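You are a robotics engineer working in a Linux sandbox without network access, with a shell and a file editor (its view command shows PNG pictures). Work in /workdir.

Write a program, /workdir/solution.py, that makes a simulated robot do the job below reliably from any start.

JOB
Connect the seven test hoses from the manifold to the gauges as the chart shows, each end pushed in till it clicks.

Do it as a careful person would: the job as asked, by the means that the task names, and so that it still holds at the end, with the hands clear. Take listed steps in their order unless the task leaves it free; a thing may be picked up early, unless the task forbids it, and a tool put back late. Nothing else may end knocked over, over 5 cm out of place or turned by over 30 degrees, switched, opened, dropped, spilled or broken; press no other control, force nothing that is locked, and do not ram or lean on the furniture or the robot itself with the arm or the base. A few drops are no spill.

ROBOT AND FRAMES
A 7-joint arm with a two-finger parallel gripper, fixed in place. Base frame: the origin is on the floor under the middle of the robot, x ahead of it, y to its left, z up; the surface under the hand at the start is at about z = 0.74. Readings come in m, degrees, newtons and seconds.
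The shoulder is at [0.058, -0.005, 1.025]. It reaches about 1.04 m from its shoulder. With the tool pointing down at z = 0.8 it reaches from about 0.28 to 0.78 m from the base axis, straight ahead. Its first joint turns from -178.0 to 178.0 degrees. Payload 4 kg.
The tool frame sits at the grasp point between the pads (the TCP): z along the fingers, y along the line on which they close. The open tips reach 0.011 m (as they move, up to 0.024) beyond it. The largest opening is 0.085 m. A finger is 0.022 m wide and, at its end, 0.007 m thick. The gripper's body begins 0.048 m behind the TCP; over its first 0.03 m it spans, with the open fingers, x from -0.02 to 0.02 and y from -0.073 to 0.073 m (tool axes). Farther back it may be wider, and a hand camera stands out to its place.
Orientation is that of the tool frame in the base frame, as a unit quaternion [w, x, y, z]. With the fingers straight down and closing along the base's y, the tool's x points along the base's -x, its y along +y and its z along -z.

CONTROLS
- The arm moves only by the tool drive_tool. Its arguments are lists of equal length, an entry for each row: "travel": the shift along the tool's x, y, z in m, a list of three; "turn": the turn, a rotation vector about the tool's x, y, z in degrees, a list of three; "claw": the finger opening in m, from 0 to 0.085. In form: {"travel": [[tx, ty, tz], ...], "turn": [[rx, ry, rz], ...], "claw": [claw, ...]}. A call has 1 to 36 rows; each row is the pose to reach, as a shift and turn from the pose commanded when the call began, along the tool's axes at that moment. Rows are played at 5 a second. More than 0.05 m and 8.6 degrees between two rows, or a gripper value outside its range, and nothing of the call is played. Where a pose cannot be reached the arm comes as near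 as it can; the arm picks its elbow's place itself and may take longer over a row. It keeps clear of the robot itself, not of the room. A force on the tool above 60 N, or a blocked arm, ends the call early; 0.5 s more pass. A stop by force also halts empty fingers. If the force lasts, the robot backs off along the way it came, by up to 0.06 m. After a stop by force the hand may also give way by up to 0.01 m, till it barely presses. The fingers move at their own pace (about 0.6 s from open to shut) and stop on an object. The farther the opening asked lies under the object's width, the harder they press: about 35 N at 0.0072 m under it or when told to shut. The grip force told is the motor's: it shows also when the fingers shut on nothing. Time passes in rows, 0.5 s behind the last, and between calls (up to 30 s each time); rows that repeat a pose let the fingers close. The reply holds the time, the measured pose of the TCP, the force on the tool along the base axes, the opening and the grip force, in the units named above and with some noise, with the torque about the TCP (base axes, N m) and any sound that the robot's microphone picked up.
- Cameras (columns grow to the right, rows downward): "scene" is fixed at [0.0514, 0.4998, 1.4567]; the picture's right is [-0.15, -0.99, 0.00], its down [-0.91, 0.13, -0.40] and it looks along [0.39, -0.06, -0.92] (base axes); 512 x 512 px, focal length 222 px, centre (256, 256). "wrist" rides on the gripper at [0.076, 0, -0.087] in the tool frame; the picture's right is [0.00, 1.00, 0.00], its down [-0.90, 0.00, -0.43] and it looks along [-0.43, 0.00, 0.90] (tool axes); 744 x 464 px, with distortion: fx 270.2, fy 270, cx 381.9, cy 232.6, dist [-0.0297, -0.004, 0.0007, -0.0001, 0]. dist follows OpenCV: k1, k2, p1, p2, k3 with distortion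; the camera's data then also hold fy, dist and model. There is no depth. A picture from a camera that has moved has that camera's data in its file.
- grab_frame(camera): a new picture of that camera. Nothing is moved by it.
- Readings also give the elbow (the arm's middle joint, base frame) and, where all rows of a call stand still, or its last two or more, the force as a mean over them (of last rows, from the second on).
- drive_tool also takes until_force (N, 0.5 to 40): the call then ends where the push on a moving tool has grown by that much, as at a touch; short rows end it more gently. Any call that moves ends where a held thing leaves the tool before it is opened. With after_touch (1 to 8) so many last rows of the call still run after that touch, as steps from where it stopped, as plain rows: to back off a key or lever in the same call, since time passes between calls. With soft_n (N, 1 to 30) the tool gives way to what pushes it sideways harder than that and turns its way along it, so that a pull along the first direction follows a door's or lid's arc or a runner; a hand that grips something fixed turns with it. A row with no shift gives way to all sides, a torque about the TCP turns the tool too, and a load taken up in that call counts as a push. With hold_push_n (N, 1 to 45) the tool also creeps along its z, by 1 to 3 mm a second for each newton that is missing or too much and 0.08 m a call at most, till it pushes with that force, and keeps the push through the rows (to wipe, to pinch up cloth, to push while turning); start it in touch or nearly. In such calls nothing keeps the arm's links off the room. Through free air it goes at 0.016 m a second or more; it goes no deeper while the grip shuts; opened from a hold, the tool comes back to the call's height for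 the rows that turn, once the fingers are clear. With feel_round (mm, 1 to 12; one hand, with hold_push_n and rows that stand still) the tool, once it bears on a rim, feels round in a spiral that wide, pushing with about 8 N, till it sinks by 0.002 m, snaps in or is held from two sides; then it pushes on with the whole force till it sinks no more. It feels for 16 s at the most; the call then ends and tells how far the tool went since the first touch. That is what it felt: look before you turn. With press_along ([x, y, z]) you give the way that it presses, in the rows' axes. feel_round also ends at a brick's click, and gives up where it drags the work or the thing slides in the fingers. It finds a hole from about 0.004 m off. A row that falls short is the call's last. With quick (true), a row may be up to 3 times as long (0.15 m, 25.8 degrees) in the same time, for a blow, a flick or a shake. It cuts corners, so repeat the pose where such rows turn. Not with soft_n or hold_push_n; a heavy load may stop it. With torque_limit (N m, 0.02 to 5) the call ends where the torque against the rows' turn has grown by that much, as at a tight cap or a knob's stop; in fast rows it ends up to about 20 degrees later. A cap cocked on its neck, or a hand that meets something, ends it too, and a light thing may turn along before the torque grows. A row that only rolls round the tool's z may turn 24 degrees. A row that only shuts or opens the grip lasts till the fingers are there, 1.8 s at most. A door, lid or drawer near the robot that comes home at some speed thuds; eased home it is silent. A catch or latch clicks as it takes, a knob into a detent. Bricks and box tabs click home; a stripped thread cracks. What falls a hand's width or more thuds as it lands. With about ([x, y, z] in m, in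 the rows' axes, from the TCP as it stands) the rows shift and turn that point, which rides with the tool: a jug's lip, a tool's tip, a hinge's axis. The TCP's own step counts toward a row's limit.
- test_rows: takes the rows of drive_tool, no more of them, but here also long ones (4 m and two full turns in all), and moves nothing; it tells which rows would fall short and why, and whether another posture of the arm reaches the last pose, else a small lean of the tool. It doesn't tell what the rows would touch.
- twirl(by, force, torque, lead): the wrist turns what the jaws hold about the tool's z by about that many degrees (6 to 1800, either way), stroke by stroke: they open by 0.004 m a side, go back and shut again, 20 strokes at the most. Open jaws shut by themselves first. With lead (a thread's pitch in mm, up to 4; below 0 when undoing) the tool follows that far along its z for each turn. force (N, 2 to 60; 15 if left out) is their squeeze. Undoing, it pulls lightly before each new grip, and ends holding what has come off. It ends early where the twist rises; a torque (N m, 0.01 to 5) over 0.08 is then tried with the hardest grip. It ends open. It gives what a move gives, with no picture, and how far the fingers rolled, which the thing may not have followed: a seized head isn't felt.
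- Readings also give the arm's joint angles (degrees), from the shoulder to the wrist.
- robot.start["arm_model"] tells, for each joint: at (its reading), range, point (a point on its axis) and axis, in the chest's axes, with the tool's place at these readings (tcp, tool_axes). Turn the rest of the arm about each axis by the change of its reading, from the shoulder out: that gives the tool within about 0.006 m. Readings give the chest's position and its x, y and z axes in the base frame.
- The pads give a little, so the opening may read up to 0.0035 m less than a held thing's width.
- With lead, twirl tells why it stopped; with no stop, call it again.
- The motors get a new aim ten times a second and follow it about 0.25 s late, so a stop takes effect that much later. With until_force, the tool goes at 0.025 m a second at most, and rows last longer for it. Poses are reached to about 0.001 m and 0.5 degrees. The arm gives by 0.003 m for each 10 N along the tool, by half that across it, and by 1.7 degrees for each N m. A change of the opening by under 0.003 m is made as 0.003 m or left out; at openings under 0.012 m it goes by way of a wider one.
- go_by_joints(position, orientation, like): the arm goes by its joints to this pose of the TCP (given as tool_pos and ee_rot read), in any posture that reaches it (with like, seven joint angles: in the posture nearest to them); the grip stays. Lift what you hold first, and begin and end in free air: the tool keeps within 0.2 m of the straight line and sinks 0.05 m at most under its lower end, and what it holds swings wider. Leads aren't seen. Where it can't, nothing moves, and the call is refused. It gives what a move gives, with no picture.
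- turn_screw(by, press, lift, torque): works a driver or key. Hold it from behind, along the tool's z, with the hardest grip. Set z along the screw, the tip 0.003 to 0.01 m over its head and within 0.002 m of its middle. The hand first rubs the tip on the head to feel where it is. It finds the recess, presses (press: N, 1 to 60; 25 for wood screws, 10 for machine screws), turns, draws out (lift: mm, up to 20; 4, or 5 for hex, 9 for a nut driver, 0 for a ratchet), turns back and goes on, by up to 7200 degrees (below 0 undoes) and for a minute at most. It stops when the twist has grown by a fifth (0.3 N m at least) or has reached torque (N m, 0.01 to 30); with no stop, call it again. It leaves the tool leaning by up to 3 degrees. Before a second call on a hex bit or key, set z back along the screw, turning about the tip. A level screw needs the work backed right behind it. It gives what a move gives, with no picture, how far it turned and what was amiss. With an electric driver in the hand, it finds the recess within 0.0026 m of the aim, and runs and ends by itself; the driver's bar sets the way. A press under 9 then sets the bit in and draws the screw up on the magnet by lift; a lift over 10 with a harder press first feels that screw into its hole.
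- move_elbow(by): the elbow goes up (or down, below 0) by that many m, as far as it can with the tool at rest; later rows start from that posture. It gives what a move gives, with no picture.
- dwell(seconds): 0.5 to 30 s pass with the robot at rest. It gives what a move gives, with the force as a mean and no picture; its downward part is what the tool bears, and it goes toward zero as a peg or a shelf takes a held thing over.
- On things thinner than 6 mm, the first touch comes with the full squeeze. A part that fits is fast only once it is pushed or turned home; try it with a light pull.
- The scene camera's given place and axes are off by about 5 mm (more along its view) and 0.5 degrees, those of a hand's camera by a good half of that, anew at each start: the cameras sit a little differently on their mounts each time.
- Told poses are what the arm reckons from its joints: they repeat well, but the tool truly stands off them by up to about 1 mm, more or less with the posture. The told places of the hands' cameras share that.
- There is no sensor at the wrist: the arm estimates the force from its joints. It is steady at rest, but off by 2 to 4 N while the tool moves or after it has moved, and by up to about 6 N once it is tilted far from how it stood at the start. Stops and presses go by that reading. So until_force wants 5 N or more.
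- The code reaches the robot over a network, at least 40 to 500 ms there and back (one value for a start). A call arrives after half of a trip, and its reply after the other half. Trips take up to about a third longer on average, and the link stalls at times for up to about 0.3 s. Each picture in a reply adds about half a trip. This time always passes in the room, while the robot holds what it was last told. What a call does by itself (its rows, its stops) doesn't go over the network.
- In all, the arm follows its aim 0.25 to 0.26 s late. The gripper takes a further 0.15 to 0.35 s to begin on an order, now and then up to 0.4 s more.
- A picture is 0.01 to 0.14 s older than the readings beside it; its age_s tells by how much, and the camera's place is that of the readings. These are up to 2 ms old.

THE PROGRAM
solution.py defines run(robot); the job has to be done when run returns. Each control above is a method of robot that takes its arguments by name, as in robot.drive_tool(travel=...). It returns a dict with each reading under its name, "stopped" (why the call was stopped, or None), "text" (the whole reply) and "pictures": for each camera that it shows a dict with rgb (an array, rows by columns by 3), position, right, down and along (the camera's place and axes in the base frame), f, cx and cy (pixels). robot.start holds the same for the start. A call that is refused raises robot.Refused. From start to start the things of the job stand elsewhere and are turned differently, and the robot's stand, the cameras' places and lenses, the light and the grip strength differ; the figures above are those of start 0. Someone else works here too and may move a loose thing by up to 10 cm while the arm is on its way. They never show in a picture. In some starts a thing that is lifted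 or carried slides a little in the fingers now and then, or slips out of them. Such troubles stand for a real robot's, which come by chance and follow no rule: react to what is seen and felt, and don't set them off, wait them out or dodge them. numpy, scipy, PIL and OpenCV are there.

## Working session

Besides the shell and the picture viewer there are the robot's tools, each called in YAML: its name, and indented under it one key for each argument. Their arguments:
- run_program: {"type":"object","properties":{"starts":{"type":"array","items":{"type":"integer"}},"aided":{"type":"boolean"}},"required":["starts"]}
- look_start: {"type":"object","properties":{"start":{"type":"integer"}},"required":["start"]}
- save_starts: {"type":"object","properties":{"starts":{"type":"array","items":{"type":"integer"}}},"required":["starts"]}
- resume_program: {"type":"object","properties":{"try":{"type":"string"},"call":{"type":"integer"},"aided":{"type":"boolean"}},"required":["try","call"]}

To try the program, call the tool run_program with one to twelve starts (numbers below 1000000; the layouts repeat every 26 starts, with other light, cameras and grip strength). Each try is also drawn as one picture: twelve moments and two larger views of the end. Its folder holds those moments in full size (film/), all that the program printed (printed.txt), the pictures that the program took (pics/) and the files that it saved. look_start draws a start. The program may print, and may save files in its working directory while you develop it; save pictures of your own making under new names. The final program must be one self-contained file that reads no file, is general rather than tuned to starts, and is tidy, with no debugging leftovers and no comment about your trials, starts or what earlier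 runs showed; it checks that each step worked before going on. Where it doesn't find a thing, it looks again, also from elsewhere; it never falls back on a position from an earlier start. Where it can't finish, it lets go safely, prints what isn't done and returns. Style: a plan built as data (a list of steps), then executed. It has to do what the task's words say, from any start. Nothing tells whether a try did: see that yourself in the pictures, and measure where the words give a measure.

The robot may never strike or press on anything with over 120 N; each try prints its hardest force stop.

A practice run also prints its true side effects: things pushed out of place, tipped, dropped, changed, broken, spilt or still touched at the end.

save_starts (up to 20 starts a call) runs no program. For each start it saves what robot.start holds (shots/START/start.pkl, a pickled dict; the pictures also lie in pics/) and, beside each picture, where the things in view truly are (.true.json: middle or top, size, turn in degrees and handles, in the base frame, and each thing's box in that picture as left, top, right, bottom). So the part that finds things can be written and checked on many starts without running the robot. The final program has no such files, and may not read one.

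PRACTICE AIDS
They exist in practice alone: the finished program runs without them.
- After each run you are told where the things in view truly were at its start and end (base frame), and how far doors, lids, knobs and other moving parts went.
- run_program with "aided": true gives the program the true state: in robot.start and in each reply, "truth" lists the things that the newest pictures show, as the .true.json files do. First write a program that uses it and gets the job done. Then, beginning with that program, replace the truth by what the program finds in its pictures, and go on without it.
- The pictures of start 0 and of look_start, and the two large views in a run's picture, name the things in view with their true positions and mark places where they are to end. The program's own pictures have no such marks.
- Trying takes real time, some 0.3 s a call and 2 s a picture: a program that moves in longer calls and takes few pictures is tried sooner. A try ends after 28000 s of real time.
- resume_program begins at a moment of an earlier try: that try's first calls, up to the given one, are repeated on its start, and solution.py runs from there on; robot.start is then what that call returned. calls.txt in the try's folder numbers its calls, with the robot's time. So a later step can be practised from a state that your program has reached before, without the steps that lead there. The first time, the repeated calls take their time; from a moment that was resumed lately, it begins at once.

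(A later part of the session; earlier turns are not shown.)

```bash
cd /workdir; cat lg.sh; cat dev/watches.py; cat dev/hooks.py | head -120; ls tries | tail -15; export OMP_NUM_THREADS=1 OPENBLAS_NUM_THREADS=1; python3 dev/t_sum.py 036_start{46,45,28}
```

```text
#!/bin/bash
# lg.sh RUN from to [width] [all]
d=/workdir/runs/$1; [ -d $d ] || d=$(ls -d /workdir/runs/$1*|tail -1)
f="PIC|^[0-9]+ (drive|go_by|dwell)"; [ -n "$5" ] && f="PIC"
awk -v a=${2:-0} -v b=${3:-99999} '{s=$0; sub(/^[^0-9]*/,"",s); if ($0!~/^PRINT|^  |FAILED/) n=s+0; if(n>=a&&n<=b) print}' $d/log.txt | grep -vE "$f" | cut -c1-${4:-190}
watch('find_hose'); watch('calibrate',say=lambda r,*a:str(r[1]*1000)); watch('follow_hose'); watch('free_ends',Finder,lambda r,s,P,c,p:' || '.join('%.2f sn%.2f %s'%(end_rating(h),h.seen.mean(),' '.join(PL(q) for q in h.plugs)) for h in r))
watch('fit_held',say=lambda r,*a:HH(r)+' from '+HH(a[1])+' '+TH(a[0].tool)+' M'+LL(in_base(r,a[0].tool).centre))
def TH(P=None):
    j=JOB[0]; P=P or j.arm.pose
    T=[t for t in (j.arm.robot.truth or []) if t['name']==f'{j.hand.colour} hose plug' and np.linalg.norm(t['centre']-P.p)<0.05]
    return ' '.join('T%s tilt %s tool%s'%(LL(np.array(t['centre'])),t.get('tilt'),(P.R.T@(t['centre']-P.p)*1000).round(1)) for t in T)
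watch('survey',Finder,lambda r,*a:''.join('\n     %s %s'%(c,HO(h)) for c,h in r.items()))
watch('locate',Finder,lambda r,s,c:'%s %d pics %s %s'%(c,len(r),HO(s.room.hoses[c]),TT(c,r=9)),keep=True)
watch('plug_grasp',Handler,lambda r,*a:GG(r),keep=True); watch('hose_grasp',Handler,lambda r,*a:GG(r)+' along %s'%r.along)
watch('pick',Handler,lambda r,s,*a,**k:'o %.4f curl %.1f '%(s.arm.opening,s.curl)+HH(s.held)+' '+TH(),keep=True)
watch('resting_place',Handler,lambda r,s,*a:PL(r))
watch('holds_well',Plugger,lambda r,s,*a:str(r),keep=True); watch('find_pulled_plugs',Finder,lambda r,s:str(s.room.seated))
watch('lay_down',Handler,keep=True); watch('rise',Mover); watch('insert',Plugger,keep=True); watch('give_up',Handler,lambda *a:''); watch('refresh',Finder)
watch('first_port',Plugger,lambda r,s,*a:PORTS[r[0]]+' lean '+AZ(r[1])+' land '+LB(r[2]),keep=True); watch('lean_toward',Plugger,lambda r,s,p,*a:PORTS[p]+' lean '+AZ(r),keep=True)
watch('press_again',Plugger,lambda r,s,p,*a:PORTS[p]+' '+TT(s.room.seated[p],s.bench.ports[p],0.03),keep=True,before=lambda s,p,*a:PORTS[p]+' '+TT(s.room.seated[p],s.bench.ports[p],0.03))
watch('plug_rises',say=lambda r,P,pl:'%d pics '%len(P)+' '.join('%.1f/%.2f'%(a*1000,b) for a,b in zip(*r))); watch('doubtful_plugs',Finder,lambda r,s:str([PORTS[p] for p in s.room.seated])+str([PORTS[p] for p in r]),keep=True)
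watch('glide',Arm); _gl=Arm.glide
def _gl2(s,p,*a):
    r=_gl(s,p,*a)
    if r: log('<',CALLS[0],'SNAG on the way to',LL(p.p))
    return r
Arm.glide=_gl2
watch('port_shift',Plugger,lambda r,s,p,k,l:'%.1f %.1f n%d'%(r@l*1000,r@np.cross(UP,l)*1000,len(s.squints)))
watch('enter',Plugger,lambda r,s,p,l:'depth %.1f '%(s.depth(p)*1000)+HH(s.held)+' '+TH(),keep=True); watch('sweep',Plugger,lambda *a:'')
watch('push',Plugger,lambda r,s,p,*a,**k:'%s depth %.1f '%(r,s.depth(p)*1000)+TT(s.colour))
watch('carry',Handler,before=lambda s,stops,*a:' '.join(LB(t.place)+'h'*t.hanging for t in stops)); watch('connections',Job,lambda r,s:str({c:s.room.hindering(c) for c in CHART if s.room.hindering(c)})+' '+' '.join(t.title.split()[-2] for t in r[1:-3:3]))
watch('seat',Plugger,keep=True); watch('leave',Plugger,keep=True); watch('recover',Job,lambda *a:'',keep=True)
_perform=Job.perform
def _perform2(self,step):
    rec('state',at='step',args=[step.title],state=state(self)); dump()
    log('=====',CALLS[0],'t=%.0f'%self.arm.robot.time,step.title)
    ok=_perform(self,step); STEP[0]+=1
    if not ok: log('===== FAILED',step.title)
    return ok
Job.perform=_perform2
_init=Job.__init__
def _init2(self,robot):
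    _init(self,robot); JOB[0]=self
Job.__init__=_init2
def print(*a): log('PRINT',*a)
def revive(robot,name,call,at=None):
    import glob,builtins
    d=f'/workdir/runs/{name}'
    L=_pk.load(open(d+'/log.pkl','rb')); s=[e for e in L if e['kind']=='state' and e['call']==call and at in(None,e['at'])][0]
    st,sight=[e for e in L if e['kind']=='origin'][0]['data']
    c=Counted(robot); c.start=st
    j=Job.__new__(Job); mv=Arm.move; lk=Arm.look
    Arm.move=lambda *a,**k:None
    def fake_look(self,*a):
        p=Picture(st['pictures']['wrist']); p.tool=read_pose(st); p.hide_fingers(READY); return p
    Arm.look=fake_look; j.__init__(c); Arm.move=mv; Arm.look=lk
    restore(j,s['state']); CALLS[0]=call; STEP[0]=s['state']['step']; c.time=s['state']['reply']['time']
    LOG.append(dict(kind='origin',call=call,data=(st,None)))
    return j,s
def guarded(f):
    import builtins
    try: f()
    except Exception:
        log(_tb.format_exc()); builtins.print('EXC',_tb.format_exc().splitlines()[-1])
    finally:
        j=JOB[0]
        if j and j.mover.room: rec('state',at='end',args=[],state=state(j)); builtins.print('seated',len(j.mover.room.seated),'t',j.arm.robot.time,'calls',CALLS[0])
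        dump()
def origin(robot):
    st={k:v for k,v in robot.start.items() if k!='truth'}; st['pictures']={'wrist':st['pictures']['wrist']}
    LOG.append(dict(kind='origin',call=0,data=(st,None)))


# ---- development hooks (not part of the final program)
import pickle as _pk, time as _tm, traceback as _tb
np.set_printoptions(suppress=True,linewidth=170,precision=4)
LOG=[]; _TXT=open('log.txt','w'); CALLS=[0]; JOB=[None]; STEP=[0]
def log(*a):
    _TXT.write(' '.join(str(x) for x in a)+'\n'); _TXT.flush()
def plain(x):
    if isinstance(x,Picture): return ('pic',getattr(x,'index',None))
    if isinstance(x,Bench): return ('bench',x.origin[0],x.origin[1],x.yaw)
    if isinstance(x,(tuple,list)): return [plain(y) for y in x]
    if isinstance(x,dict): return {k:plain(v) for k,v in x.items()}
    if isinstance(x,np.ndarray): return x.copy()
    return x if x is None or isinstance(x,(int,float,str,set,np.generic)) else str(type(x))
def rec(kind,**k):
    LOG.append(dict(kind=kind,call=CALLS[0],**plain(k)))
def dump(): _pk.dump(LOG,open('log.pkl','wb'))
class Counted:
    def __init__(s,r): s._r=r; s.start=r.start; s.Refused=r.Refused; s.truth=None; s.time=0
    def __getattr__(s,n):
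        f=getattr(s._r,n)
        def g(**k):
            CALLS[0]+=1
            try: r=f(**k)
            except s._r.Refused as e:
                log('!'+str(CALLS[0]),n,'REFUSED',str(e)[:300],LL(np.array(k.get('position',[0,0,0]))),np.round(k.get('like',[]))); raise
            if r.get('truth'): s.truth=r['truth']
            if 'joint angles' in r:
                s.time=r['time']
                extra=[l for l in r['text'].splitlines() if l.startswith('heard') or 'reach' in l or 'short' in l]
                like=('like',[int(a) for a in k['like']]) if 'like' in k and np.abs(np.array(k['like'])-r['joint angles']).max()>12 else ''
                odd=(r['stopped'] and 'until_force' not in k) or extra
                log(('!' if odd else '')+str(CALLS[0]),n[:5],r['time'],len(k.get('travel',[])),'q',[int(a) for a in r['joint angles']],LL(np.array(r['tool_pos'])),'F',r.get('mean force',r['wrist_force']),'o',r['opening'],r['grip_force'],r['stopped'] or '',extra or '',like)
                LOG.append(dict(kind='move',call=CALLS[0],n=n,time=r['time'],q=r['joint angles'],pose=tuple(read_pose(r)),F=r.get('mean force',r['wrist_force']),o=r['opening'],truth=[(t['name'],t['centre'],t.get('tilt')) for t in r.get('truth') or [] if 'hose' in t['name']]))
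            return r
        return g
def LB(p): return '(%.0f %.0f %.0f)'%tuple(np.array(p)*1000)
def LL(p):
    j=JOB[0]
    return '(%.1f %.1f %.1f)'%tuple(j.mover.room.bench.local(p)*1000) if j and j.mover.room else str(p)
def PL(pl):
    b=JOB[0].mover.room.bench; w=pl.way@b.axes
    return '%s az%.0f el%.0f s%.2f'%(LL(pl.centre),np.degrees(np.arctan2(w[1],w[0])),np.degrees(np.arcsin(w[2])),pl.score)
def HH(h): return '%s pitch %.1f yaw %.1f %.2f'%((h.centre*1000).round(1),np.degrees(np.arctan2(h.way[0],h.way[2])),np.degrees(h.way[1]),h.score)
def TT(colour,near=None,r=0.08):
    j=JOB[0]; near=j.arm.pose.p if near is None else near
    T=[t for t in (j.arm.robot.truth or []) if t['name']==f'{colour} hose plug']
    return ' '.join('T%s tilt %s'%(LL(np.array(t['centre'])),t.get('tilt')) for t in T if np.linalg.norm(t['centre']-near)<r)
_look=Arm.look
def _look2(self,camera='wrist'):
    p=_look(self,camera); p.index=CALLS[0]
    rec('pic',index=p.index,camera=camera,tool=p.tool,opening=self.opening,mount=self.mount.copy(),balance=self.balance.copy(),truth=getattr(self.robot,'truth',None),pose=self.pose)
    log(CALLS[0],'PIC',camera)
    return p
Arm.look=_look2
def state(j):
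    a=j.arm; room=j.mover.room
    return dict(step=STEP[0],mount=a.mount,balance=a.balance,eyes=np.array(a.eyes),eye=a.eye,aim=a.aim,claw=a.claw,clicks=a.clicks,
      reply={k:v for k,v in a.reply.items() if k not in('pictures','truth')},bench=room and room.bench,hoses=room and room.hoses,seated=room and room.seated,colour=j.hand.colour,held=j.hand.held,along=j.hand.along,curl=j.hand.curl,far_end=j.hand.far_end,entangled=j.hand.entangled,bends=room and room.bends,squints=list(j.hand.squints),pops=a.pops,
      extra={k:v for k,v in vars(j).items() if isinstance(v,(int,float,list,dict,set,str))})
def un_hose(h): return Hose(h[0],h[1],[Plug(*p) for p in h[2]])
def restore(j,s):
    a=j.arm; a.mount,a.balance,a.eyes,a.eye,a.aim,a.claw,a.clicks=s['mount'],s['balance'],list(s['eyes']),Pose(*s['eye']),Pose(*s['aim']),s['claw'],s['clicks']
    a.reply=s['reply']; room=j.mover.room=Room(Bench(*s['bench'][1:]))
    room.hoses={c:un_hose(h) for c,h in s['hoses'].items()}; room.seated=dict(s['seated'])
    j.hand.along=s.get('along'); j.hand.entangled=s.get('entangled',False); j.hand.curl=s.get('curl',0); j.hand.far_end=s['far_end'] if 'far_end' in s else s.get('far_part') and s['far_part'][0][0]; room.bends=dict(s.get('bends') or {p:np.zeros(3) for p in room.seated}); j.hand.squints=list(s.get('squints',[0.0])); a.pops=s.get('pops',0); j.hand.colour=s['colour']; j.hand.held=s['held'] and Plug(*s['held']); vars(j).update(s['extra'])
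def watch(name,owner=None,say=None,keep=False,before=None):
    f=getattr(owner,name) if owner else globals()[name]
    def g(*a,**k):
        b=a[1:] if owner else a
        if keep: rec('state',at=name,args=b,state=state(JOB[0]))
        if before:
            try: log('>',CALLS[0],name,before(*a,**k))
            except Exception as e: log('>',CALLS[0],name,'HOOKERROR',repr(e))
        t=_tm.process_time()
        try: r=f(*a,**k)
        except Setback as e:
            log('<',CALLS[0],name,'SETBACK',e); raise
        t=_tm.process_time()-t
        rec(name,args=b,kw=k,result=r,cpu=t)
        if say:
            try: log('<',CALLS[0],name,'%.1fs'%t,say(r,*a,**k))
            except Exception as e: log('<',CALLS[0],name,'HOOKERROR',repr(e))
        return r
    setattr(owner,name,g) if owner else globals().__setitem__(name,g)
def GG(c): return 'none' if c.handle is None else 'cost %.1f %s tilt %.0f roll %.0f depth %.1f claw %.0f flip %d'%(c.cost,PL(c.handle),np.degrees(c.grasp.tilt),np.degrees(c.grasp.roll),c.grasp.depth*1000,c.grasp.claw*1000,c.grasp.flip)
def HO(h): return 'none' if not h else 'r%.2f '%(rating(h) if h.seen is not None else 0)+' | '.join(PL(p) for p in h.plugs)
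def AZ(v):
    w=v@JOB[0].mover.room.bench.axes; return '%.0f'%np.degrees(np.arctan2(w[1],w[0]))
start46  ; 
  whi@33  P(161,-84 az154 c0.4 t45) E^-170>(253,-55) //  P(257,-30 az-34 c0.0 t56) INLE^-30 ; 
  bla@115  P(194,78 az-180 c0.2 t45) G^-50>(-67,-75) //  P(-32,-91 az-128 c1.3 t35) RETU^-150 ; 
  yel@206  P(231,165 az168 c0.2 t45) C^170>(142,-107) //  P(136,-98 az-50 c1.1 t35) TOOL^-150 ; 
  ora@293  P(-225,60 az-17 c0.2 t45) F^-60>(-112,-75) //  P(-43,-46 az-136 c2.0 t56) PILO^170 ; 
  red@382  P(193,-19 az172 c0.0 t56) A^-120>(-312,122) //  P(-288,119 az165 c2.4 t45) RELI^170 ; 
  gre@475  P(-256,122 az-27 c0.8 t35) LOW^170>(-70,-84) //  P(-99,-57 az-123 c1.0 t45) lay(-309,31) P(-273,40 az170 c0.2 t45) D^-50~~~ ! P(-271,38 az156 c2.3 t35) D^-50~ POP ! lay(-318,55) ; 
  whi@591  //  ; 
  bla@591  //  ; 
  yel@591  //  ; 
  ora@591  //  ; 
  red@591  //  ; 
  gre@591  ! ! ! ! ! ! //  ! ! ! ! ! ! ! ! ;  ! !
  blu@1471  H lay(-390,-30) P(-476,3 az139 c0.2 t45) HIGH^-40>(-347,166)
start45  ; 
  whi@33  P(217,-123 az178 c0.0 t56) E^-30>(-157,-73) //  P(-105,-78 az178 c1.2 t45) INLE^-30 ; 
  bla@127  P(219,131 az-176 c1.0 t45) G^-50>(-67,-73) //  P(-38,-88 az-131 c0.2 t45) RETU^-170 ; 
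  yel@225  P(214,213 az-178 c2.8 t0) lay(270,150) P(268,148 az136 c0.0 t56) C^-30>(-253,-55) //  P(-213,-77 az174 c0.8 t45) TOOL^-160 ; 
  ora@339  P(-236,7 az8 c2.2 t10) lay(420,150) P(422,151 az14 c0.2 t45) F^-120>(298,-56) //  P(275,-69 az-53 c0.2 t45) PILO^-160 ; 
  red@452  P(268,-27 az-169 c0.0 t56) A^-140>(51,-108) //  P(-26,-60 az-80 c1.1 t35) lay(-328,-52) P(-326,-43 az-137 c0.4 t45) RELI^-150 ! lay(-328,-52) P(-271,-7 az145 c1.1 t35) lay(-328,-52) P(-271,-36 az170 c0.8 t56) RELI^-160 ! lay(-367,-62) H lay(-261,-34) P(-304,-75 az-72 c3.8 t10) lay(-335,11) P(-331,13 az-116 c2.9 t0) lay(-328,-52) P(-317,-49 az-94 c2.5 t10) lay(-359,-86) ! P(-318,-51 az-101 c2.8 t-10) lay(-328,-52) P(-328,-48 az-109 c2.9 t-10) lay(-349,-109) P(-321,-41 az-122 c2.7 t35) RELI^-150 ! lay(-328,-52) P(-299,52 az-132 c5.0 t0) lay(-322,-72) P(-310,-3 az-124 c2.9 t10) lay(-328,-52) P(-300,-35 az-116 c3.3 t0) lay(-367,-62) P(-305,-39 az-130 c1.6 t56) RELI^-150 ! lay(-328,-52) ! P(-311,-39 az162 c3.7 t20) lay(-322,-72) P(-311,-68 az170 c1.7 t45) RELI^-140 ! lay(-328,-52) P(-323,-55 az152 c2.6 t0) lay(-322,-72) !
start28  ; 
  whi@33  P(231,-85 az163 c0.4 t45) E^-150>(253,-55) //  P(222,-54 az-51 c0.2 t45) INLE^-30 ; 
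  bla@114  P(223,83 az163 c0.0 t56) G^10>(-51,-108) //  P(14,-141 az-161 c0.7 t56) RETU^170 ; 
  yel@220  P(251,193 az163 c0.0 t56) C^-140>(150,-90) //  P(89,-90 az-42 c0.2 t45) TOOL^-180 ; 
  ora@420  H lay(-270,90) P(-452,-24 az-159 c0.0 t56) F^-140>(292,-73) //  ! P(254,-9 az-15 c3.0 t35) lay(264,-100) P(194,-53 az-45 c2.8 t10) lay(280,-61) P(214,-35 az-30 c1.6 t35) lay(298,-120) P(208,-46 az-43 c1.2 t35) lay(-129,-98)~~~~~~~~~~~~~ ! H lay(178,-83)~~~~~~~~~~~~~ POP ! ; 
  whi@665  //  ; 
  bla@665  //  ; 
  yel@665  //  ; 
  ora@665  ! P(82,-105 az-158 c0.9 t45) F^-150>(276,108) ! lay(270,210) H lay(360,90) P(404,35 az-13 c0.1 t56) F^-150>(298,-55) ! H lay(360,60) ! P(411,39 az-46 c1.5 t45) lay(360,-90) P(363,-87 az-104 c0.9 t56) F^-150>(285,-90) ! lay(240,120) H lay(360,120) !ls: cannot access 'tries': No such file or directory
```

```bash
cd /workdir; ./lg.sh 036_start45 452 800 170 | grep -v "^<.*\(port_shift\|fit_held\|free_ends\|follow\)" | head -90; ls runs/036_start45 | head; ls runs | tail -30
```

```text
===== 452 t=1215 clear the way for the red hose
===== 452 t=1215 plug in one end of the red hose
< 457 locate 3.1s red 2 pics r2.89 (261.7 13.0 7.0) az-173 el-1 s0.75 | (268.2 -27.4 7.8) az-169 el1 s0.75 T(269.2 -27.9 7.0) tilt 90 T(262.2 11.7 7.0) tilt 90
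< 457 plug_grasp 0.3s cost 0.0 (268.2 -27.4 7.5) az-169 el0 s0.75 tilt 56 roll 0 depth 0.0 claw 28 flip 1
< 462 pick 0.5s o 0.0172 curl 0.9 [-6.2 -0.3 21.5] pitch 33.7 yaw 0.1 0.75 T(268.5 -27.2 7.0) tilt 90 tool[-7.1 -0.3 20.9] T(262.2 11.7 7.0) tilt 90 tool[-7.4 39.1 20.5]
< 462 holds_well 0.3s True
< 462 first_port 0.9s A lean -140 land (51 -108 42)
> 462 carry (268 -27 168) (287 16 -30)h (287 16 35)h (240 -80 35)h (51 -108 25)h (51 -108 -20)h (-88 -66 200)
< 478 enter 0.3s depth 5.0 [-6.2  0.  21.4] pitch 34.4 yaw 0.5 0.65 T(-134.5 0.1 63.0) tilt 0 tool[-7.   0.4 20.6]
< 483 push 0.0s False depth 7.7 T(-134.5 0.1 61.0) tilt 0
!491 drive 1309.3 4 q [94, 55, 3, 71, 41, 65, 59] (-140.0 -4.4 92.4) F [-2.81, -3.04, 11.53] o 0.0092 34.8  ['heard: snap'] 
< 492 push 0.0s True depth 12.4 T(-134.5 0.1 55.0) tilt 1
===== 496 t=1324 plug in both ends of the red hose
< 500 locate 3.2s red 2 pics r1.88 (-25.8 -60.3 20.0) az-80 el-42 s0.84 T(-134.5 0.1 55.0) tilt 1 T(-25.0 -61.5 19.0) tilt 47
< 500 plug_grasp 0.2s cost 1.1 (-25.8 -60.3 20.0) az-80 el-42 s0.84 tilt 35 roll -8 depth 0.0 claw 28 flip 1
< 506 pick 0.5s o 0.0148 curl 0.0 [-7.3  0.8 20.7] pitch 55.2 yaw -0.4 0.91 T(-25.0 -61.5 19.0) tilt 47 tool[-6.2  0.2 21.5]
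< 506 holds_well 0.1s False
< 506 resting_place 1.2s (-328.2 -51.6 7.5) az-165 el0 s1.00
> 506 carry (-48 -80 160) (-91 -60 260) (-212 -60 260) (-290 -80 160)
< 518 locate 3.5s red 2 pics r1.79 (-326.0 -42.7 7.2) az-137 el-2 s0.82 T(-134.5 0.1 55.0) tilt 1 T(-325.5 -43.5 8.0) tilt 90
< 518 plug_grasp 0.1s cost 0.4 (-326.0 -42.7 7.5) az-137 el0 s0.82 tilt 45 roll 0 depth 0.0 claw 28 flip 1
< 524 pick 0.4s o 0.0172 curl -1.0 [-6.   0.6 21.2] pitch 45.1 yaw 0.3 0.81 T(-325.5 -43.5 7.0) tilt 90 tool[-6.9 -0.6 21.5]
< 524 holds_well 0.1s True
< 524 lean_toward 0.1s RELIEF lean -150
> 524 carry (-288 -80 160) (-212 -60 260) (-135 -20 295) (-110 65 275) (-97 100 200)
< 541 enter 0.4s depth 3.0 [-6.6 -0.  22.1] pitch 46.4 yaw -0.1 0.78 T(-44.5 129.4 64.0) tilt 1 tool[-6.3 -0.1 21.7]
< 546 push 0.0s False depth 6.4 T(-44.5 129.4 61.0) tilt 1
< 582 push 0.2s False depth 9.4 T(-42.4 130.1 61.0) tilt 5
< 618 push 0.2s False depth 12.3 T(-42.4 130.1 58.0) tilt 5
< 625 sweep 0.0s 
< 632 enter 0.3s depth 3.8 [-5.9 -0.2 22.6] pitch 46.4 yaw -1.4 0.63 T(-41.7 130.8 64.0) tilt 6 tool[-8.4 -0.2 24.1]
< 641 push 0.0s False depth 7.2 T(-43.8 130.1 61.0) tilt 2
< 677 push 0.2s False depth 10.2 T(-43.8 130.1 60.0) tilt 2
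< 713 push 0.2s False depth 10.5 T(-43.1 130.8 60.0) tilt 4
< 720 sweep 0.0s 
< 755 enter 0.8s depth 4.2 [-6.2 -0.2 22.5] pitch 48.5 yaw -0.7 0.61 T(-43.8 130.1 63.0) tilt 1 tool[-6.6  0.3 22.7]
< 760 push 0.0s False depth 7.4 T(-43.8 130.1 60.0) tilt 2
< 796 push 0.3s False depth 12.2 T(-42.4 130.1 58.0) tilt 5
calls.txt
film
film.png
log.pkl
log.txt
pics
printed.txt
solution.py
034_start24
034_start25
034_start3
034_start4
034_start6
034_start7
035_start28
035_start31
035_start34
035_start35
035_start37
035_start38
035_start41
035_start43
035_start44
035_start45
035_start46
035_start49
036_start28
036_start31
036_start34
036_start35
036_start37
036_start38
036_start41
036_start43
036_start44
036_start45
036_start46
036_start49
```

```bash
cd /workdir; export OMP_NUM_THREADS=1; cat dev/v_c.py | head -30; cat dev/v_pics.py; ./lg.sh 036_start45 524 625 200 all | cut -c1-170 | head -110; grep -n PIC runs/036_start45/log.txt | awk -F'[: ]' '{printf "%s ", $2}'
```

```text
exec(open('/workdir/dev/common.py').read())
ims=[]
for a in sys.argv[1:]:
    n,c=a.split(':'); R=Run('034_start'+n); p=R.pic(int(c)); im=u8(p)[60:440,200:560][::-1,::-1].copy(); im=cv2.resize(im,None,fx=1.4,fy=1.4,interpolation=cv2.INTER_CUBIC); cv2.putText(im,a,(3,15),0,0.5,(255,0,255),2); ims.append(im)
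save('m',grid(ims,3))
# v_pics.py RUN cols scale idx...
exec(open('/workdir/dev/common.py').read())
R=Run(sys.argv[1]); ims=[]
for i in sys.argv[4:]:
    p=R.pic(int(i)); im=cv2.resize(u8(p),None,fx=float(sys.argv[3]),fy=float(sys.argv[3]),interpolation=cv2.INTER_AREA); cv2.putText(im,i,(5,20),0,0.7,(255,0,255),2); ims.append(im)
save('m',grid(ims,int(sys.argv[2])))
524 drive 1442.3 2 q [69, 81, -4, 28, -38, 86, 114] (-318.1 -36.0 27.0) F [1.62, 3.08, 1.69] o 0.0172 34.5   
< 524 pick 0.4s o 0.0172 curl -1.0 [-6.   0.6 21.2] pitch 45.1 yaw 0.3 0.81 T(-325.5 -43.5 7.0) tilt 90 tool[-6.9 -0.6 21.5]
< 524 holds_well 0.1s True
< 524 lean_toward 0.1s RELIEF lean -150
> 524 carry (-288 -80 160) (-212 -60 260) (-135 -20 295) (-110 65 275) (-97 100 200)
525 drive 1450.3 8 q [85, 60, 9, 31, -20, 99, 101] (-286.8 -81.8 182.5) F [2.3, 1.6, -0.7] o 0.0172 34.6   
526 drive 1456.2 8 q [97, 47, 24, 42, -5, 97, 84] (-217.6 -68.4 279.8) F [-1.1, 2.7, -0.5] o 0.0172 35.2   
527 drive 1461.3 8 q [106, 47, 38, 49, 7, 88, 63] (-155.9 -14.2 309.0) F [-0.7, 1.3, -1.8] o 0.0172 35.3   
528 drive 1465.5 5 q [104, 53, 44, 47, 7, 85, 48] (-118.2 41.0 287.4) F [-2.9, 0.9, -1.5] o 0.0172 34.5   
529 drive 1470.5 8 q [98, 60, 35, 47, 15, 77, 81] (-112.5 90.3 210.4) F [-1.3, 1.3, -2.3] o 0.0172 34.8   
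530 drive 1475.1 4 q [97, 69, 34, 44, 13, 76, 80] (-113.1 90.7 119.1) F [-1.6, 0.6, -2.8] o 0.0172 34.2   
531 drive 1477.2 4 q [97, 71, 33, 45, 13, 74, 78] (-113.6 90.8 89.0) F [-2.6, 1.4, -2.0] o 0.0172 34.4   
532 drive 1480.6 7 q [93, 70, 35, 49, 13, 68, 81] (-61.5 120.8 89.1) F [-1.9, 1.1, -3.2] o 0.0172 35.0   
533 drive 1482.1 3 q [93, 70, 35, 49, 13, 68, 81] (-61.7 120.8 89.1) F [-2.12, 1.4, -3.41] o 0.0172 34.9   
< 534 fit_held 0.3s [-5.9 -0.2 21.3] pitch 46.4 yaw -0.1 0.78 from [-6.   0.6 21.2] pitch 45.1 yaw 0.3 0.81 T(-44.5 130.8 79.0) tilt 1 tool[-6.5 -0.5 21.6] M(-45.3 130.8 
< 534 port_shift 0.0s -0.3 0.2 n7
535 drive 1484.5 2 q [94, 71, 35, 48, 13, 69, 79] (-60.5 119.8 84.1) F [-1.4, -0.4, -4.8] o 0.0172 35.2   
536 drive 1486.0 3 q [94, 71, 35, 48, 13, 69, 79] (-60.6 119.8 84.2) F [-1.3, -0.3, -4.8] o 0.0172 34.8   
537 drive 1487.9 11 q [94, 71, 35, 48, 13, 68, 79] (-60.5 120.1 80.1) F [-0.1, 0.8, -0.9] o 0.0172 34.9 stopped in row 5: the force on the tool changed by as much as was 
538 drive 1489.4 3 q [94, 71, 35, 48, 13, 68, 79] (-59.8 120.6 80.0) F [-0.5, 0.5, -1.6] o 0.0172 34.3   
539 drive 1491.6 8 q [94, 71, 35, 48, 13, 68, 79] (-60.0 120.7 77.1) F [-0.8, 1.1, 0.9] o 0.0172 35.1 stopped in row 6: the force on the tool changed by as much as was as
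540 drive 1493.2 3 q [94, 71, 35, 48, 13, 68, 79] (-62.2 119.5 79.4) F [-2.4, 0.8, -1.9] o 0.0172 34.5   
541 drive 1495.5 7 q [94, 72, 35, 48, 13, 68, 78] (-62.0 119.5 74.4) F [-2.3, 0.3, 2.2] o 0.0172 34.9   
< 541 enter 0.4s depth 3.0 [-6.6 -0.  22.1] pitch 46.4 yaw -0.1 0.78 T(-44.5 129.4 64.0) tilt 1 tool[-6.3 -0.1 21.7]
542 drive 1497.0 3 q [94, 72, 35, 48, 13, 68, 79] (-61.9 119.5 74.7) F [-1.28, 1.36, -0.83] o 0.0172 35.2   
543 drive 1498.8 4 q [94, 72, 35, 47, 13, 69, 78] (-62.3 119.5 73.7) F [-0.78, -1.83, 5.07] o 0.0172 34.6   
544 drive 1500.3 3 q [94, 72, 35, 47, 13, 69, 78] (-62.2 119.4 71.2) F [-0.56, -3.24, 4.97] o 0.0172 34.6   
545 drive 1501.8 3 q [94, 73, 35, 46, 13, 70, 78] (-62.4 119.5 70.8) F [-2.08, -6.06, 8.19] o 0.0172 34.7   
546 drive 1503.0 1 q [94, 72, 35, 48, 13, 68, 78] (-62.0 119.4 71.0) F [-1.4, 0.3, -0.4] o 0.0172 34.9   
< 546 push 0.0s False depth 6.4 T(-44.5 129.4 61.0) tilt 1
547 drive 1504.5 2 q [94, 72, 35, 48, 13, 68, 78] (-62.0 119.3 70.9) F [-1.72, 0.25, -0.63] o 0.0216 0.0   
548 drive 1506.3 4 q [90, 67, 31, 48, 11, 69, 84] (-50.6 126.2 98.6) F [-1.9, -0.4, -2.4] o 0.0216 0.0   
549 drive 1508.0 2 q [89, 67, 31, 48, 11, 68, 84] (-50.5 126.5 98.6) F [-1.39, 0.5, -1.31] o 0.0092 34.4   
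550 drive 1509.5 3 q [89, 67, 31, 48, 11, 68, 84] (-50.5 126.5 98.6) F [-1.02, 0.42, -1.15] o 0.0092 34.8   
551 drive 1511.2 4 q [89, 67, 31, 48, 11, 69, 84] (-50.8 126.3 98.5) F [-1.65, -1.52, 4.11] o 0.0092 35.2   
552 drive 1513.0 4 q [89, 67, 31, 48, 11, 69, 84] (-51.3 126.4 97.7) F [-2.51, -2.88, 8.77] o 0.0092 34.7   
553 drive 1514.8 4 q [89, 67, 31, 48, 11, 69, 84] (-51.5 126.6 97.1) F [-3.21, -3.9, 12.88] o 0.0092 35.0   
554 drive 1516.5 4 q [90, 67, 31, 48, 12, 69, 83] (-51.6 126.7 96.7) F [-3.41, -4.71, 16.4] o 0.0092 34.5   
555 drive 1518.1 3 q [90, 67, 31, 48, 12, 69, 83] (-51.6 126.7 96.6) F [-3.9, -5.42, 19.13] o 0.0092 34.8   
556 drive 1519.6 3 q [90, 67, 32, 48, 12, 68, 83] (-51.8 126.5 96.3) F [-2.28, -5.04, 19.23] o 0.0092 34.8   
557 drive 1521.1 3 q [90, 67, 32, 48, 12, 68, 83] (-52.7 126.0 95.7) F [-1.47, -4.39, 20.7] o 0.0092 34.9   
558 drive 1522.7 3 q [90, 67, 32, 48, 12, 68, 83] (-52.8 125.7 95.6) F [-0.73, -4.27, 19.89] o 0.0092 34.9   
559 drive 1524.4 4 q [90, 67, 31, 48, 12, 68, 83] (-52.5 125.8 95.6) F [-3.26, -4.13, 21.47] o 0.0092 34.7   
560 drive 1526.2 4 q [90, 67, 31, 48, 12, 68, 83] (-51.3 126.4 95.1) F [-5.35, -5.96, 20.26] o 0.0092 34.6   
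561 drive 1527.7 3 q [89, 67, 31, 48, 12, 68, 83] (-50.1 126.7 94.9) F [-7.02, -4.83, 21.1] o 0.0092 34.7   
562 drive 1529.3 3 q [89, 67, 31, 48, 12, 68, 83] (-49.6 127.0 94.8) F [-7.59, -4.81, 21.33] o 0.0092 34.7   
563 drive 1530.8 3 q [90, 67, 31, 49, 12, 68, 83] (-49.6 126.8 94.8) F [-4.97, -3.2, 19.71] o 0.0092 34.7   
564 drive 1532.3 3 q [90, 67, 31, 49, 12, 67, 83] (-49.3 126.4 94.6) F [-4.29, -2.0, 19.88] o 0.0092 34.8   
565 drive 1533.8 3 q [90, 67, 31, 49, 12, 67, 83] (-49.3 126.3 94.6) F [-3.18, -1.72, 19.59] o 0.0088 34.7   
566 drive 1535.3 3 q [90, 67, 32, 50, 12, 67, 82] (-49.4 125.9 94.6) F [-0.31, -1.91, 19.78] o 0.0088 34.9   
567 drive 1536.9 3 q [90, 67, 32, 50, 12, 67, 82] (-49.5 125.6 94.7) F [0.61, -2.38, 20.65] o 0.0088 35.0   
568 drive 1538.4 3 q [90, 67, 32, 50, 12, 67, 82] (-49.6 125.5 94.6) F [1.44, -2.49, 20.54] o 0.0088 34.7   
569 drive 1539.9 3 q [90, 67, 32, 49, 12, 68, 82] (-50.6 126.1 94.4) F [0.57, -4.42, 21.2] o 0.0088 34.6   
570 drive 1541.4 3 q [90, 68, 31, 48, 12, 69, 82] (-50.9 126.5 94.3) F [1.14, -6.56, 23.52] o 0.0092 34.6   
571 drive 1542.9 3 q [90, 68, 31, 47, 12, 69, 83] (-51.1 126.7 94.3) F [0.79, -8.6, 21.35] o 0.0092 34.7   
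572 drive 1544.5 3 q [90, 68, 31, 47, 12, 70, 83] (-51.5 127.0 94.2) F [-1.77, -9.5, 23.36] o 0.0092 34.7   
573 drive 1546.2 4 q [90, 68, 31, 47, 12, 70, 83] (-54.0 125.8 94.0) F [1.38, -7.14, 20.58] o 0.0092 34.2   
574 drive 1547.7 3 q [90, 68, 31, 47, 12, 69, 82] (-54.2 124.9 94.0) F [1.85, -5.39, 19.13] o 0.0092 34.7   
575 drive 1549.2 3 q [90, 68, 31, 47, 12, 69, 82] (-55.0 124.2 93.6) F [0.2, -5.78, 19.76] o 0.0092 34.5   
576 drive 1551.1 5 q [90, 68, 31, 47, 12, 69, 83] (-54.8 125.1 93.9) F [-5.13, -5.57, 21.01] o 0.0092 34.9   
577 drive 1553.0 5 q [89, 67, 30, 48, 12, 69, 83] (-52.3 126.2 93.6) F [-8.12, -4.14, 21.92] o 0.0092 34.6   
578 drive 1554.8 4 q [89, 67, 30, 48, 12, 69, 84] (-50.8 126.9 93.6) F [-10.84, -5.91, 21.41] o 0.0092 35.0   
579 drive 1556.4 3 q [89, 67, 30, 48, 12, 68, 84] (-50.3 127.2 93.7) F [-12.59, -5.32, 20.2] o 0.0092 34.6   
580 drive 1557.9 3 q [88, 67, 30, 48, 12, 68, 84] (-49.1 127.7 93.7) F [-15.19, -6.3, 20.83] o 0.0092 34.3   
581 drive 1559.4 3 q [88, 67, 30, 48, 12, 68, 84] (-49.0 127.7 93.7) F [-16.17, -6.48, 21.15] o 0.0092 34.6   
582 drive 1560.9 3 q [90, 67, 32, 49, 10, 68, 84] (-49.6 126.7 95.3) F [0.3, 1.1, 0.2] o 0.0088 35.1   
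< 582 push 0.2s False depth 9.4 T(-42.4 130.1 61.0) tilt 5
583 drive 1562.6 2 q [90, 67, 32, 49, 10, 68, 84] (-50.8 126.0 93.7) F [-0.52, 0.91, -0.74] o 0.022 0.0   
584 drive 1563.8 1 q [90, 67, 32, 49, 11, 68, 84] (-51.0 125.5 98.6) F [-1.1, -0.8, -1.4] o 0.022 0.1   
585 drive 1565.5 2 q [90, 67, 32, 49, 11, 68, 84] (-50.8 125.5 98.4) F [-1.02, -0.92, -1.18] o 0.0088 34.2   
586 drive 1567.0 3 q [90, 67, 32, 49, 11, 68, 84] (-50.8 125.5 98.4) F [-0.93, -1.11, -1.1] o 0.0088 34.7   
587 drive 1568.8 4 q [90, 67, 32, 48, 11, 69, 84] (-51.1 126.0 98.2) F [-2.66, -3.56, 4.66] o 0.0088 34.9   
588 drive 1570.4 4 q [90, 67, 32, 48, 11, 69, 84] (-51.1 126.7 98.0) F [-2.41, -4.09, 8.6] o 0.0092 35.2   
589 drive 1572.2 4 q [90, 67, 32, 48, 11, 69, 84] (-51.3 127.3 98.0) F [-3.2, -5.12, 12.34] o 0.0092 34.8   
590 drive 1573.9 4 q [90, 67, 32, 48, 11, 69, 84] (-51.4 127.5 97.6) F [-2.57, -5.5, 16.56] o 0.0092 34.9   
591 drive 1575.7 4 q [90, 67, 32, 48, 11, 68, 83] (-50.5 127.6 96.9) F [-2.17, -4.55, 20.48] o 0.0092 34.7   
592 drive 1577.3 3 q [90, 67, 32, 48, 11, 68, 83] (-50.3 127.3 96.6) F [-0.27, -3.59, 20.95] o 0.0092 35.0   
593 drive 1578.8 3 q [90, 68, 32, 48, 11, 68, 83] (-50.6 126.7 96.0) F [0.14, -3.94, 21.26] o 0.0092 34.2   
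594 drive 1580.3 3 q [90, 68, 32, 48, 11, 68, 83] (-52.3 125.8 94.7) F [-0.59, -4.95, 21.49] o 0.0092 34.8   
595 drive 1581.8 3 q [90, 68, 32, 48, 11, 68, 83] (-52.9 124.9 94.2) F [1.12, -4.29, 21.24] o 0.0092 34.9   
596 drive 1583.6 4 q [90, 68, 32, 48, 11, 68, 83] (-52.5 125.7 93.9) F [-3.25, -6.98, 22.69] o 0.0092 35.3   
597 drive 1585.3 4 q [90, 68, 32, 48, 11, 68, 83] (-51.3 126.1 92.5) F [-6.28, -6.92, 20.85] o 0.0092 35.0   
598 drive 1586.9 3 q [90, 68, 32, 48, 11, 68, 83] (-51.1 126.2 92.5) F [-8.3, -7.49, 22.88] o 0.0092 34.4   
599 drive 1588.4 3 q [90, 67, 32, 49, 11, 68, 83] (-50.8 126.3 92.5) F [-10.3, -7.35, 22.97] o 0.0092 34.4   
600 drive 1589.9 3 q [90, 68, 32, 48, 11, 68, 84] (-50.8 126.3 92.5) F [-12.42, -8.94, 23.36] o 0.0092 34.3   
601 drive 1591.4 3 q [89, 67, 32, 48, 11, 68, 84] (-50.6 126.5 92.5) F [-14.41, -9.01, 23.55] o 0.0092 35.4   
602 drive 1593.0 3 q [89, 67, 31, 48, 11, 68, 84] (-50.4 127.0 92.6) F [-15.95, -9.54, 22.94] o 0.0092 34.9   
603 drive 1594.5 3 q [89, 67, 31, 48, 11, 68, 84] (-50.3 127.0 92.5) F [-17.16, -9.57, 23.12] o 0.0092 34.7   
604 drive 1596.0 3 q [89, 67, 31, 48, 11, 68, 84] (-50.2 127.2 92.5) F [-18.21, -9.53, 23.23] o 0.0092 35.1   
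605 drive 1597.5 3 q [89, 67, 31, 48, 11, 68, 84] (-50.2 127.2 92.5) F [-18.19, -9.49, 23.02] o 0.0092 34.7   
606 drive 1599.0 3 q [89, 67, 31, 48, 11, 68, 84] (-50.1 127.2 92.5) F [-19.31, -9.5, 23.29] o 0.0092 34.7   
607 drive 1600.5 3 q [89, 67, 31, 48, 11, 68, 84] (-50.0 127.2 92.5) F [-20.33, -9.43, 23.36] o 0.0092 34.6   
608 drive 1602.1 3 q [89, 67, 31, 49, 11, 67, 84] (-49.9 127.0 92.5) F [-17.22, -5.26, 20.36] o 0.0092 34.7   
609 drive 1603.6 3 q [90, 67, 31, 50, 11, 67, 84] (-49.8 126.9 92.4) F [-15.51, -4.39, 21.98] o 0.0092 34.6   
610 drive 1605.2 3 q [90, 67, 32, 50, 11, 66, 83] (-49.7 126.7 92.3) F [-13.78, -3.13, 22.11] o 0.0092 34.6   
611 drive 1606.6 3 q [90, 67, 32, 50, 11, 66, 83] (-49.8 126.6 92.3) F [-12.75, -3.09, 21.9] o 0.0092 34.9   
612 drive 1608.2 3 q [90, 67, 32, 50, 11, 66, 83] (-49.8 126.5 92.3) F [-10.78, -2.31, 21.75] o 0.0092 34.8   
613 drive 1609.8 3 q [90, 67, 32, 51, 11, 66, 83] (-49.7 126.0 92.3) F [-9.24, -0.16, 22.09] o 0.0092 34.6   
614 drive 1611.3 3 q [90, 67, 32, 51, 12, 66, 83] (-49.8 125.9 92.3) F [-8.46, -0.52, 23.18] o 0.0092 34.8   
615 drive 1612.9 3 q [90, 67, 32, 51, 12, 65, 82] (-49.7 125.5 92.2) F [-7.65, 0.85, 22.33] o 0.0092 34.9   
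616 drive 1614.4 3 q [90, 67, 32, 50, 12, 66, 83] (-50.1 125.9 92.2) F [-9.56, -2.74, 22.63] o 0.0092 34.7   
617 drive 1615.9 3 q [90, 67, 32, 49, 12, 67, 83] (-50.2 126.0 92.2) F [-9.94, -3.79, 24.49] o 0.0092 34.8   
618 drive 1617.5 3 q [89, 67, 31, 49, 12, 68, 83] (-50.3 126.3 92.4) F [-3.0, 0.8, -1.1] o 0.0092 34.1   
< 618 push 0.2s False depth 12.3 T(-42.4 130.1 58.0) tilt 5
619 drive 1619.2 2 q [89, 67, 31, 49, 12, 68, 83] (-50.3 126.1 92.5) F [-2.55, 0.34, -1.48] o 0.0236 0.1   
620 drive 1620.6 3 q [93, 72, 34, 48, 14, 68, 78] (-62.2 119.3 71.2) F [-2.7, 0.3, -0.7] o 0.024 0.2   
621 drive 1622.4 2 q [93, 72, 34, 48, 14, 68, 78] (-63.2 119.5 72.0) F [-2.86, 0.28, -0.53] o 0.0156 35.2   
622 drive 1624.5 6 q [93, 70, 34, 48, 15, 70, 79] (-62.0 119.2 96.3) F [-1.9, 0.4, -2.7] o 0.0152 34.6   
623 drive 1626.7 6 q [91, 72, 33, 43, 14, 72, 80] (-62.0 133.5 88.9) F [0.0, 0.9, -2.4] o 0.0152 34.5   
624 drive 1629.0 5 q [91, 72, 33, 43, 15, 71, 79] (-61.9 133.8 82.6) F [-1.5, 0.3, 1.4] o 0.0152 34.8 stopped in row 5: the force on the tool changed by as much as was as
2 3 5 7 9 11 13 15 17 19 21 23 25 27 29 31 33 35 37 39 54 81 83 85 98 129 131 133 149 178 180 182 195 228 230 232 247 249 251 268 297 299 301 314 341 343 345 363 365 367 381 406 408 410 423 455 457 459 474 498 500 503 516 518 521 534 628 723 751 850 852 854 867 869 871 884 998 1090 1189 1191 1193 1207 1209 1211 1224 1226 1228 1241 1243 1245 1260 1262 1264 1277 1279 1281 1294 1296 1299 1312 1402 1494 1594 1596 1599 1612 1614 1616 1629 1631 1634 1647 1649 1652 1665 1756 1780 1819 1821 1824 1831 1833 1836 1849 1851 1854 1872 1874 1877 1890 1892 
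```

```bash
cd /workdir; export OMP_NUM_THREADS=1; sed -i "s/R=Run('034_start'+n)/R=Run(os.environ.get('RUN','036')+'_start'+n)/" dev/v_c.py; sed -i '1a import os' dev/v_c.py; python3 dev/v_c.py 45:534 45:628 45:723 45:751 45:884 45:1312; ./lg.sh 036_start45 800 1900 150 | grep -E "push|enter|SETB|lean_t"
```

```text
< 832 push 0.2s False depth 9.7 T(-43.1 130.8 61.0) tilt 4
< 836 insert SETBACK the plug did not click in port RELIEF
< 874 lean_toward 0.1s RELIEF lean -160
< 888 enter 0.3s depth 3.9 [-6.8  0.1 19.5] pitch 35.2 yaw 2.6 0.59 T(-41.0 131.5 64.0) tilt 10 tool[-11.2  -0.5  21.6]
< 916 push 0.2s False depth 6.6 T(-41.0 131.5 62.0) tilt 9
< 952 push 0.2s False depth 10.4 T(-41.7 130.8 60.0) tilt 7
< 988 push 0.2s False depth 12.5 T(-42.4 130.1 58.0) tilt 5
< 1002 enter 0.3s depth 3.8 [-6.9 -0.4 19.6] pitch 34.8 yaw 1.8 0.50 T(-43.1 130.8 63.0) tilt 3 tool[-8.5 -0.1 21. ]
< 1008 push 0.0s False depth 6.7 T(-43.1 130.8 61.0) tilt 4
< 1044 push 0.2s False depth 10.6 T(-42.4 130.1 59.0) tilt 4
< 1080 push 0.2s False depth 10.2 T(-42.4 130.1 60.0) tilt 4
< 1094 enter 0.3s depth 3.7 [-7.1  0.4 19.4] pitch 34.7 yaw 0.4 0.49 T(-42.4 130.1 63.0) tilt 3 tool[-8.9 -0.3 21.1]
< 1099 push 0.0s False depth 6.1 T(-42.4 130.1 61.0) tilt 4
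< 1135 push 0.2s False depth 13.4 T(-42.4 130.1 57.0) tilt 4
< 1171 push 0.2s False depth 13.2 T(-42.4 130.1 57.0) tilt 5
< 1175 insert SETBACK the plug did not click in port RELIEF
< 1302 lean_toward 0.1s RELIEF lean -150
< 1315 enter 0.3s depth 3.7 [-5.4  0.1 22.7] pitch 53.3 yaw 0.1 0.67 T(-44.5 129.4 64.0) tilt 0 tool[-5.9 -0.2 22.2]
< 1320 push 0.0s False depth 7.7 T(-44.5 129.4 60.0) tilt 0
< 1356 push 0.2s False depth 10.5 T(-43.8 130.1 60.0) tilt 2
< 1392 push 0.2s False depth 10.7 T(-43.8 130.1 60.0) tilt 3
< 1406 enter 0.3s depth 3.2 [-6.3 -0.  21.7] pitch 53.7 yaw -0.3 0.62 T(-44.5 129.4 64.0) tilt 1 tool[-6.7 -0.1 21.9]
< 1412 push 0.0s False depth 6.5 T(-44.5 129.4 61.0) tilt 1
< 1448 push 0.2s False depth 10.0 T(-42.4 130.1 60.0) tilt 4
< 1484 push 0.2s False depth 10.7 T(-42.4 130.1 59.0) tilt 5
< 1498 enter 0.3s depth 3.7 [-5.  -0.1 22.5] pitch 53.4 yaw -1.0 0.59 T(-44.5 129.4 64.0) tilt 0 tool[-5.6 -0.1 22.1]
< 1504 push 0.0s False depth 7.4 T(-44.5 129.4 60.0) tilt 0
< 1540 push 0.2s False depth 12.6 T(-42.4 130.1 58.0) tilt 4
< 1576 push 0.2s False depth 10.7 T(-43.1 130.8 59.0) tilt 4
< 1580 insert SETBACK the plug did not click in port RELIEF
< 1655 lean_toward 0.1s RELIEF lean -150
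< 1668 enter 0.3s depth 3.3 [-6.   0.1 22.3] pitch 34.0 yaw -1.3 0.62 T(-45.3 128.7 64.0) tilt 2 tool[-5.5 -0.5 21.6]
< 1674 push 0.0s False depth 7.3 T(-45.3 128.7 60.0) tilt 2
< 1710 push 0.1s False depth 12.4 T(-42.4 130.1 58.0) tilt 4
< 1746 push 0.1s False depth 9.6 T(-43.8 130.1 59.0) tilt 4
< 1805 enter SETBACK the plug did not find port RELIEF
< 1805 insert SETBACK the plug did not find port RELIEF
< 1827 pick SETBACK the fingers did not get hold of the red hose
< 1857 lean_toward 0.1s RELIEF lean -140
< 1860 glide SETBACK the hand was stopped
< 1860 carry SETBACK the hand was stopped
< 1893 pick SETBACK the arm found no way to a pose
```

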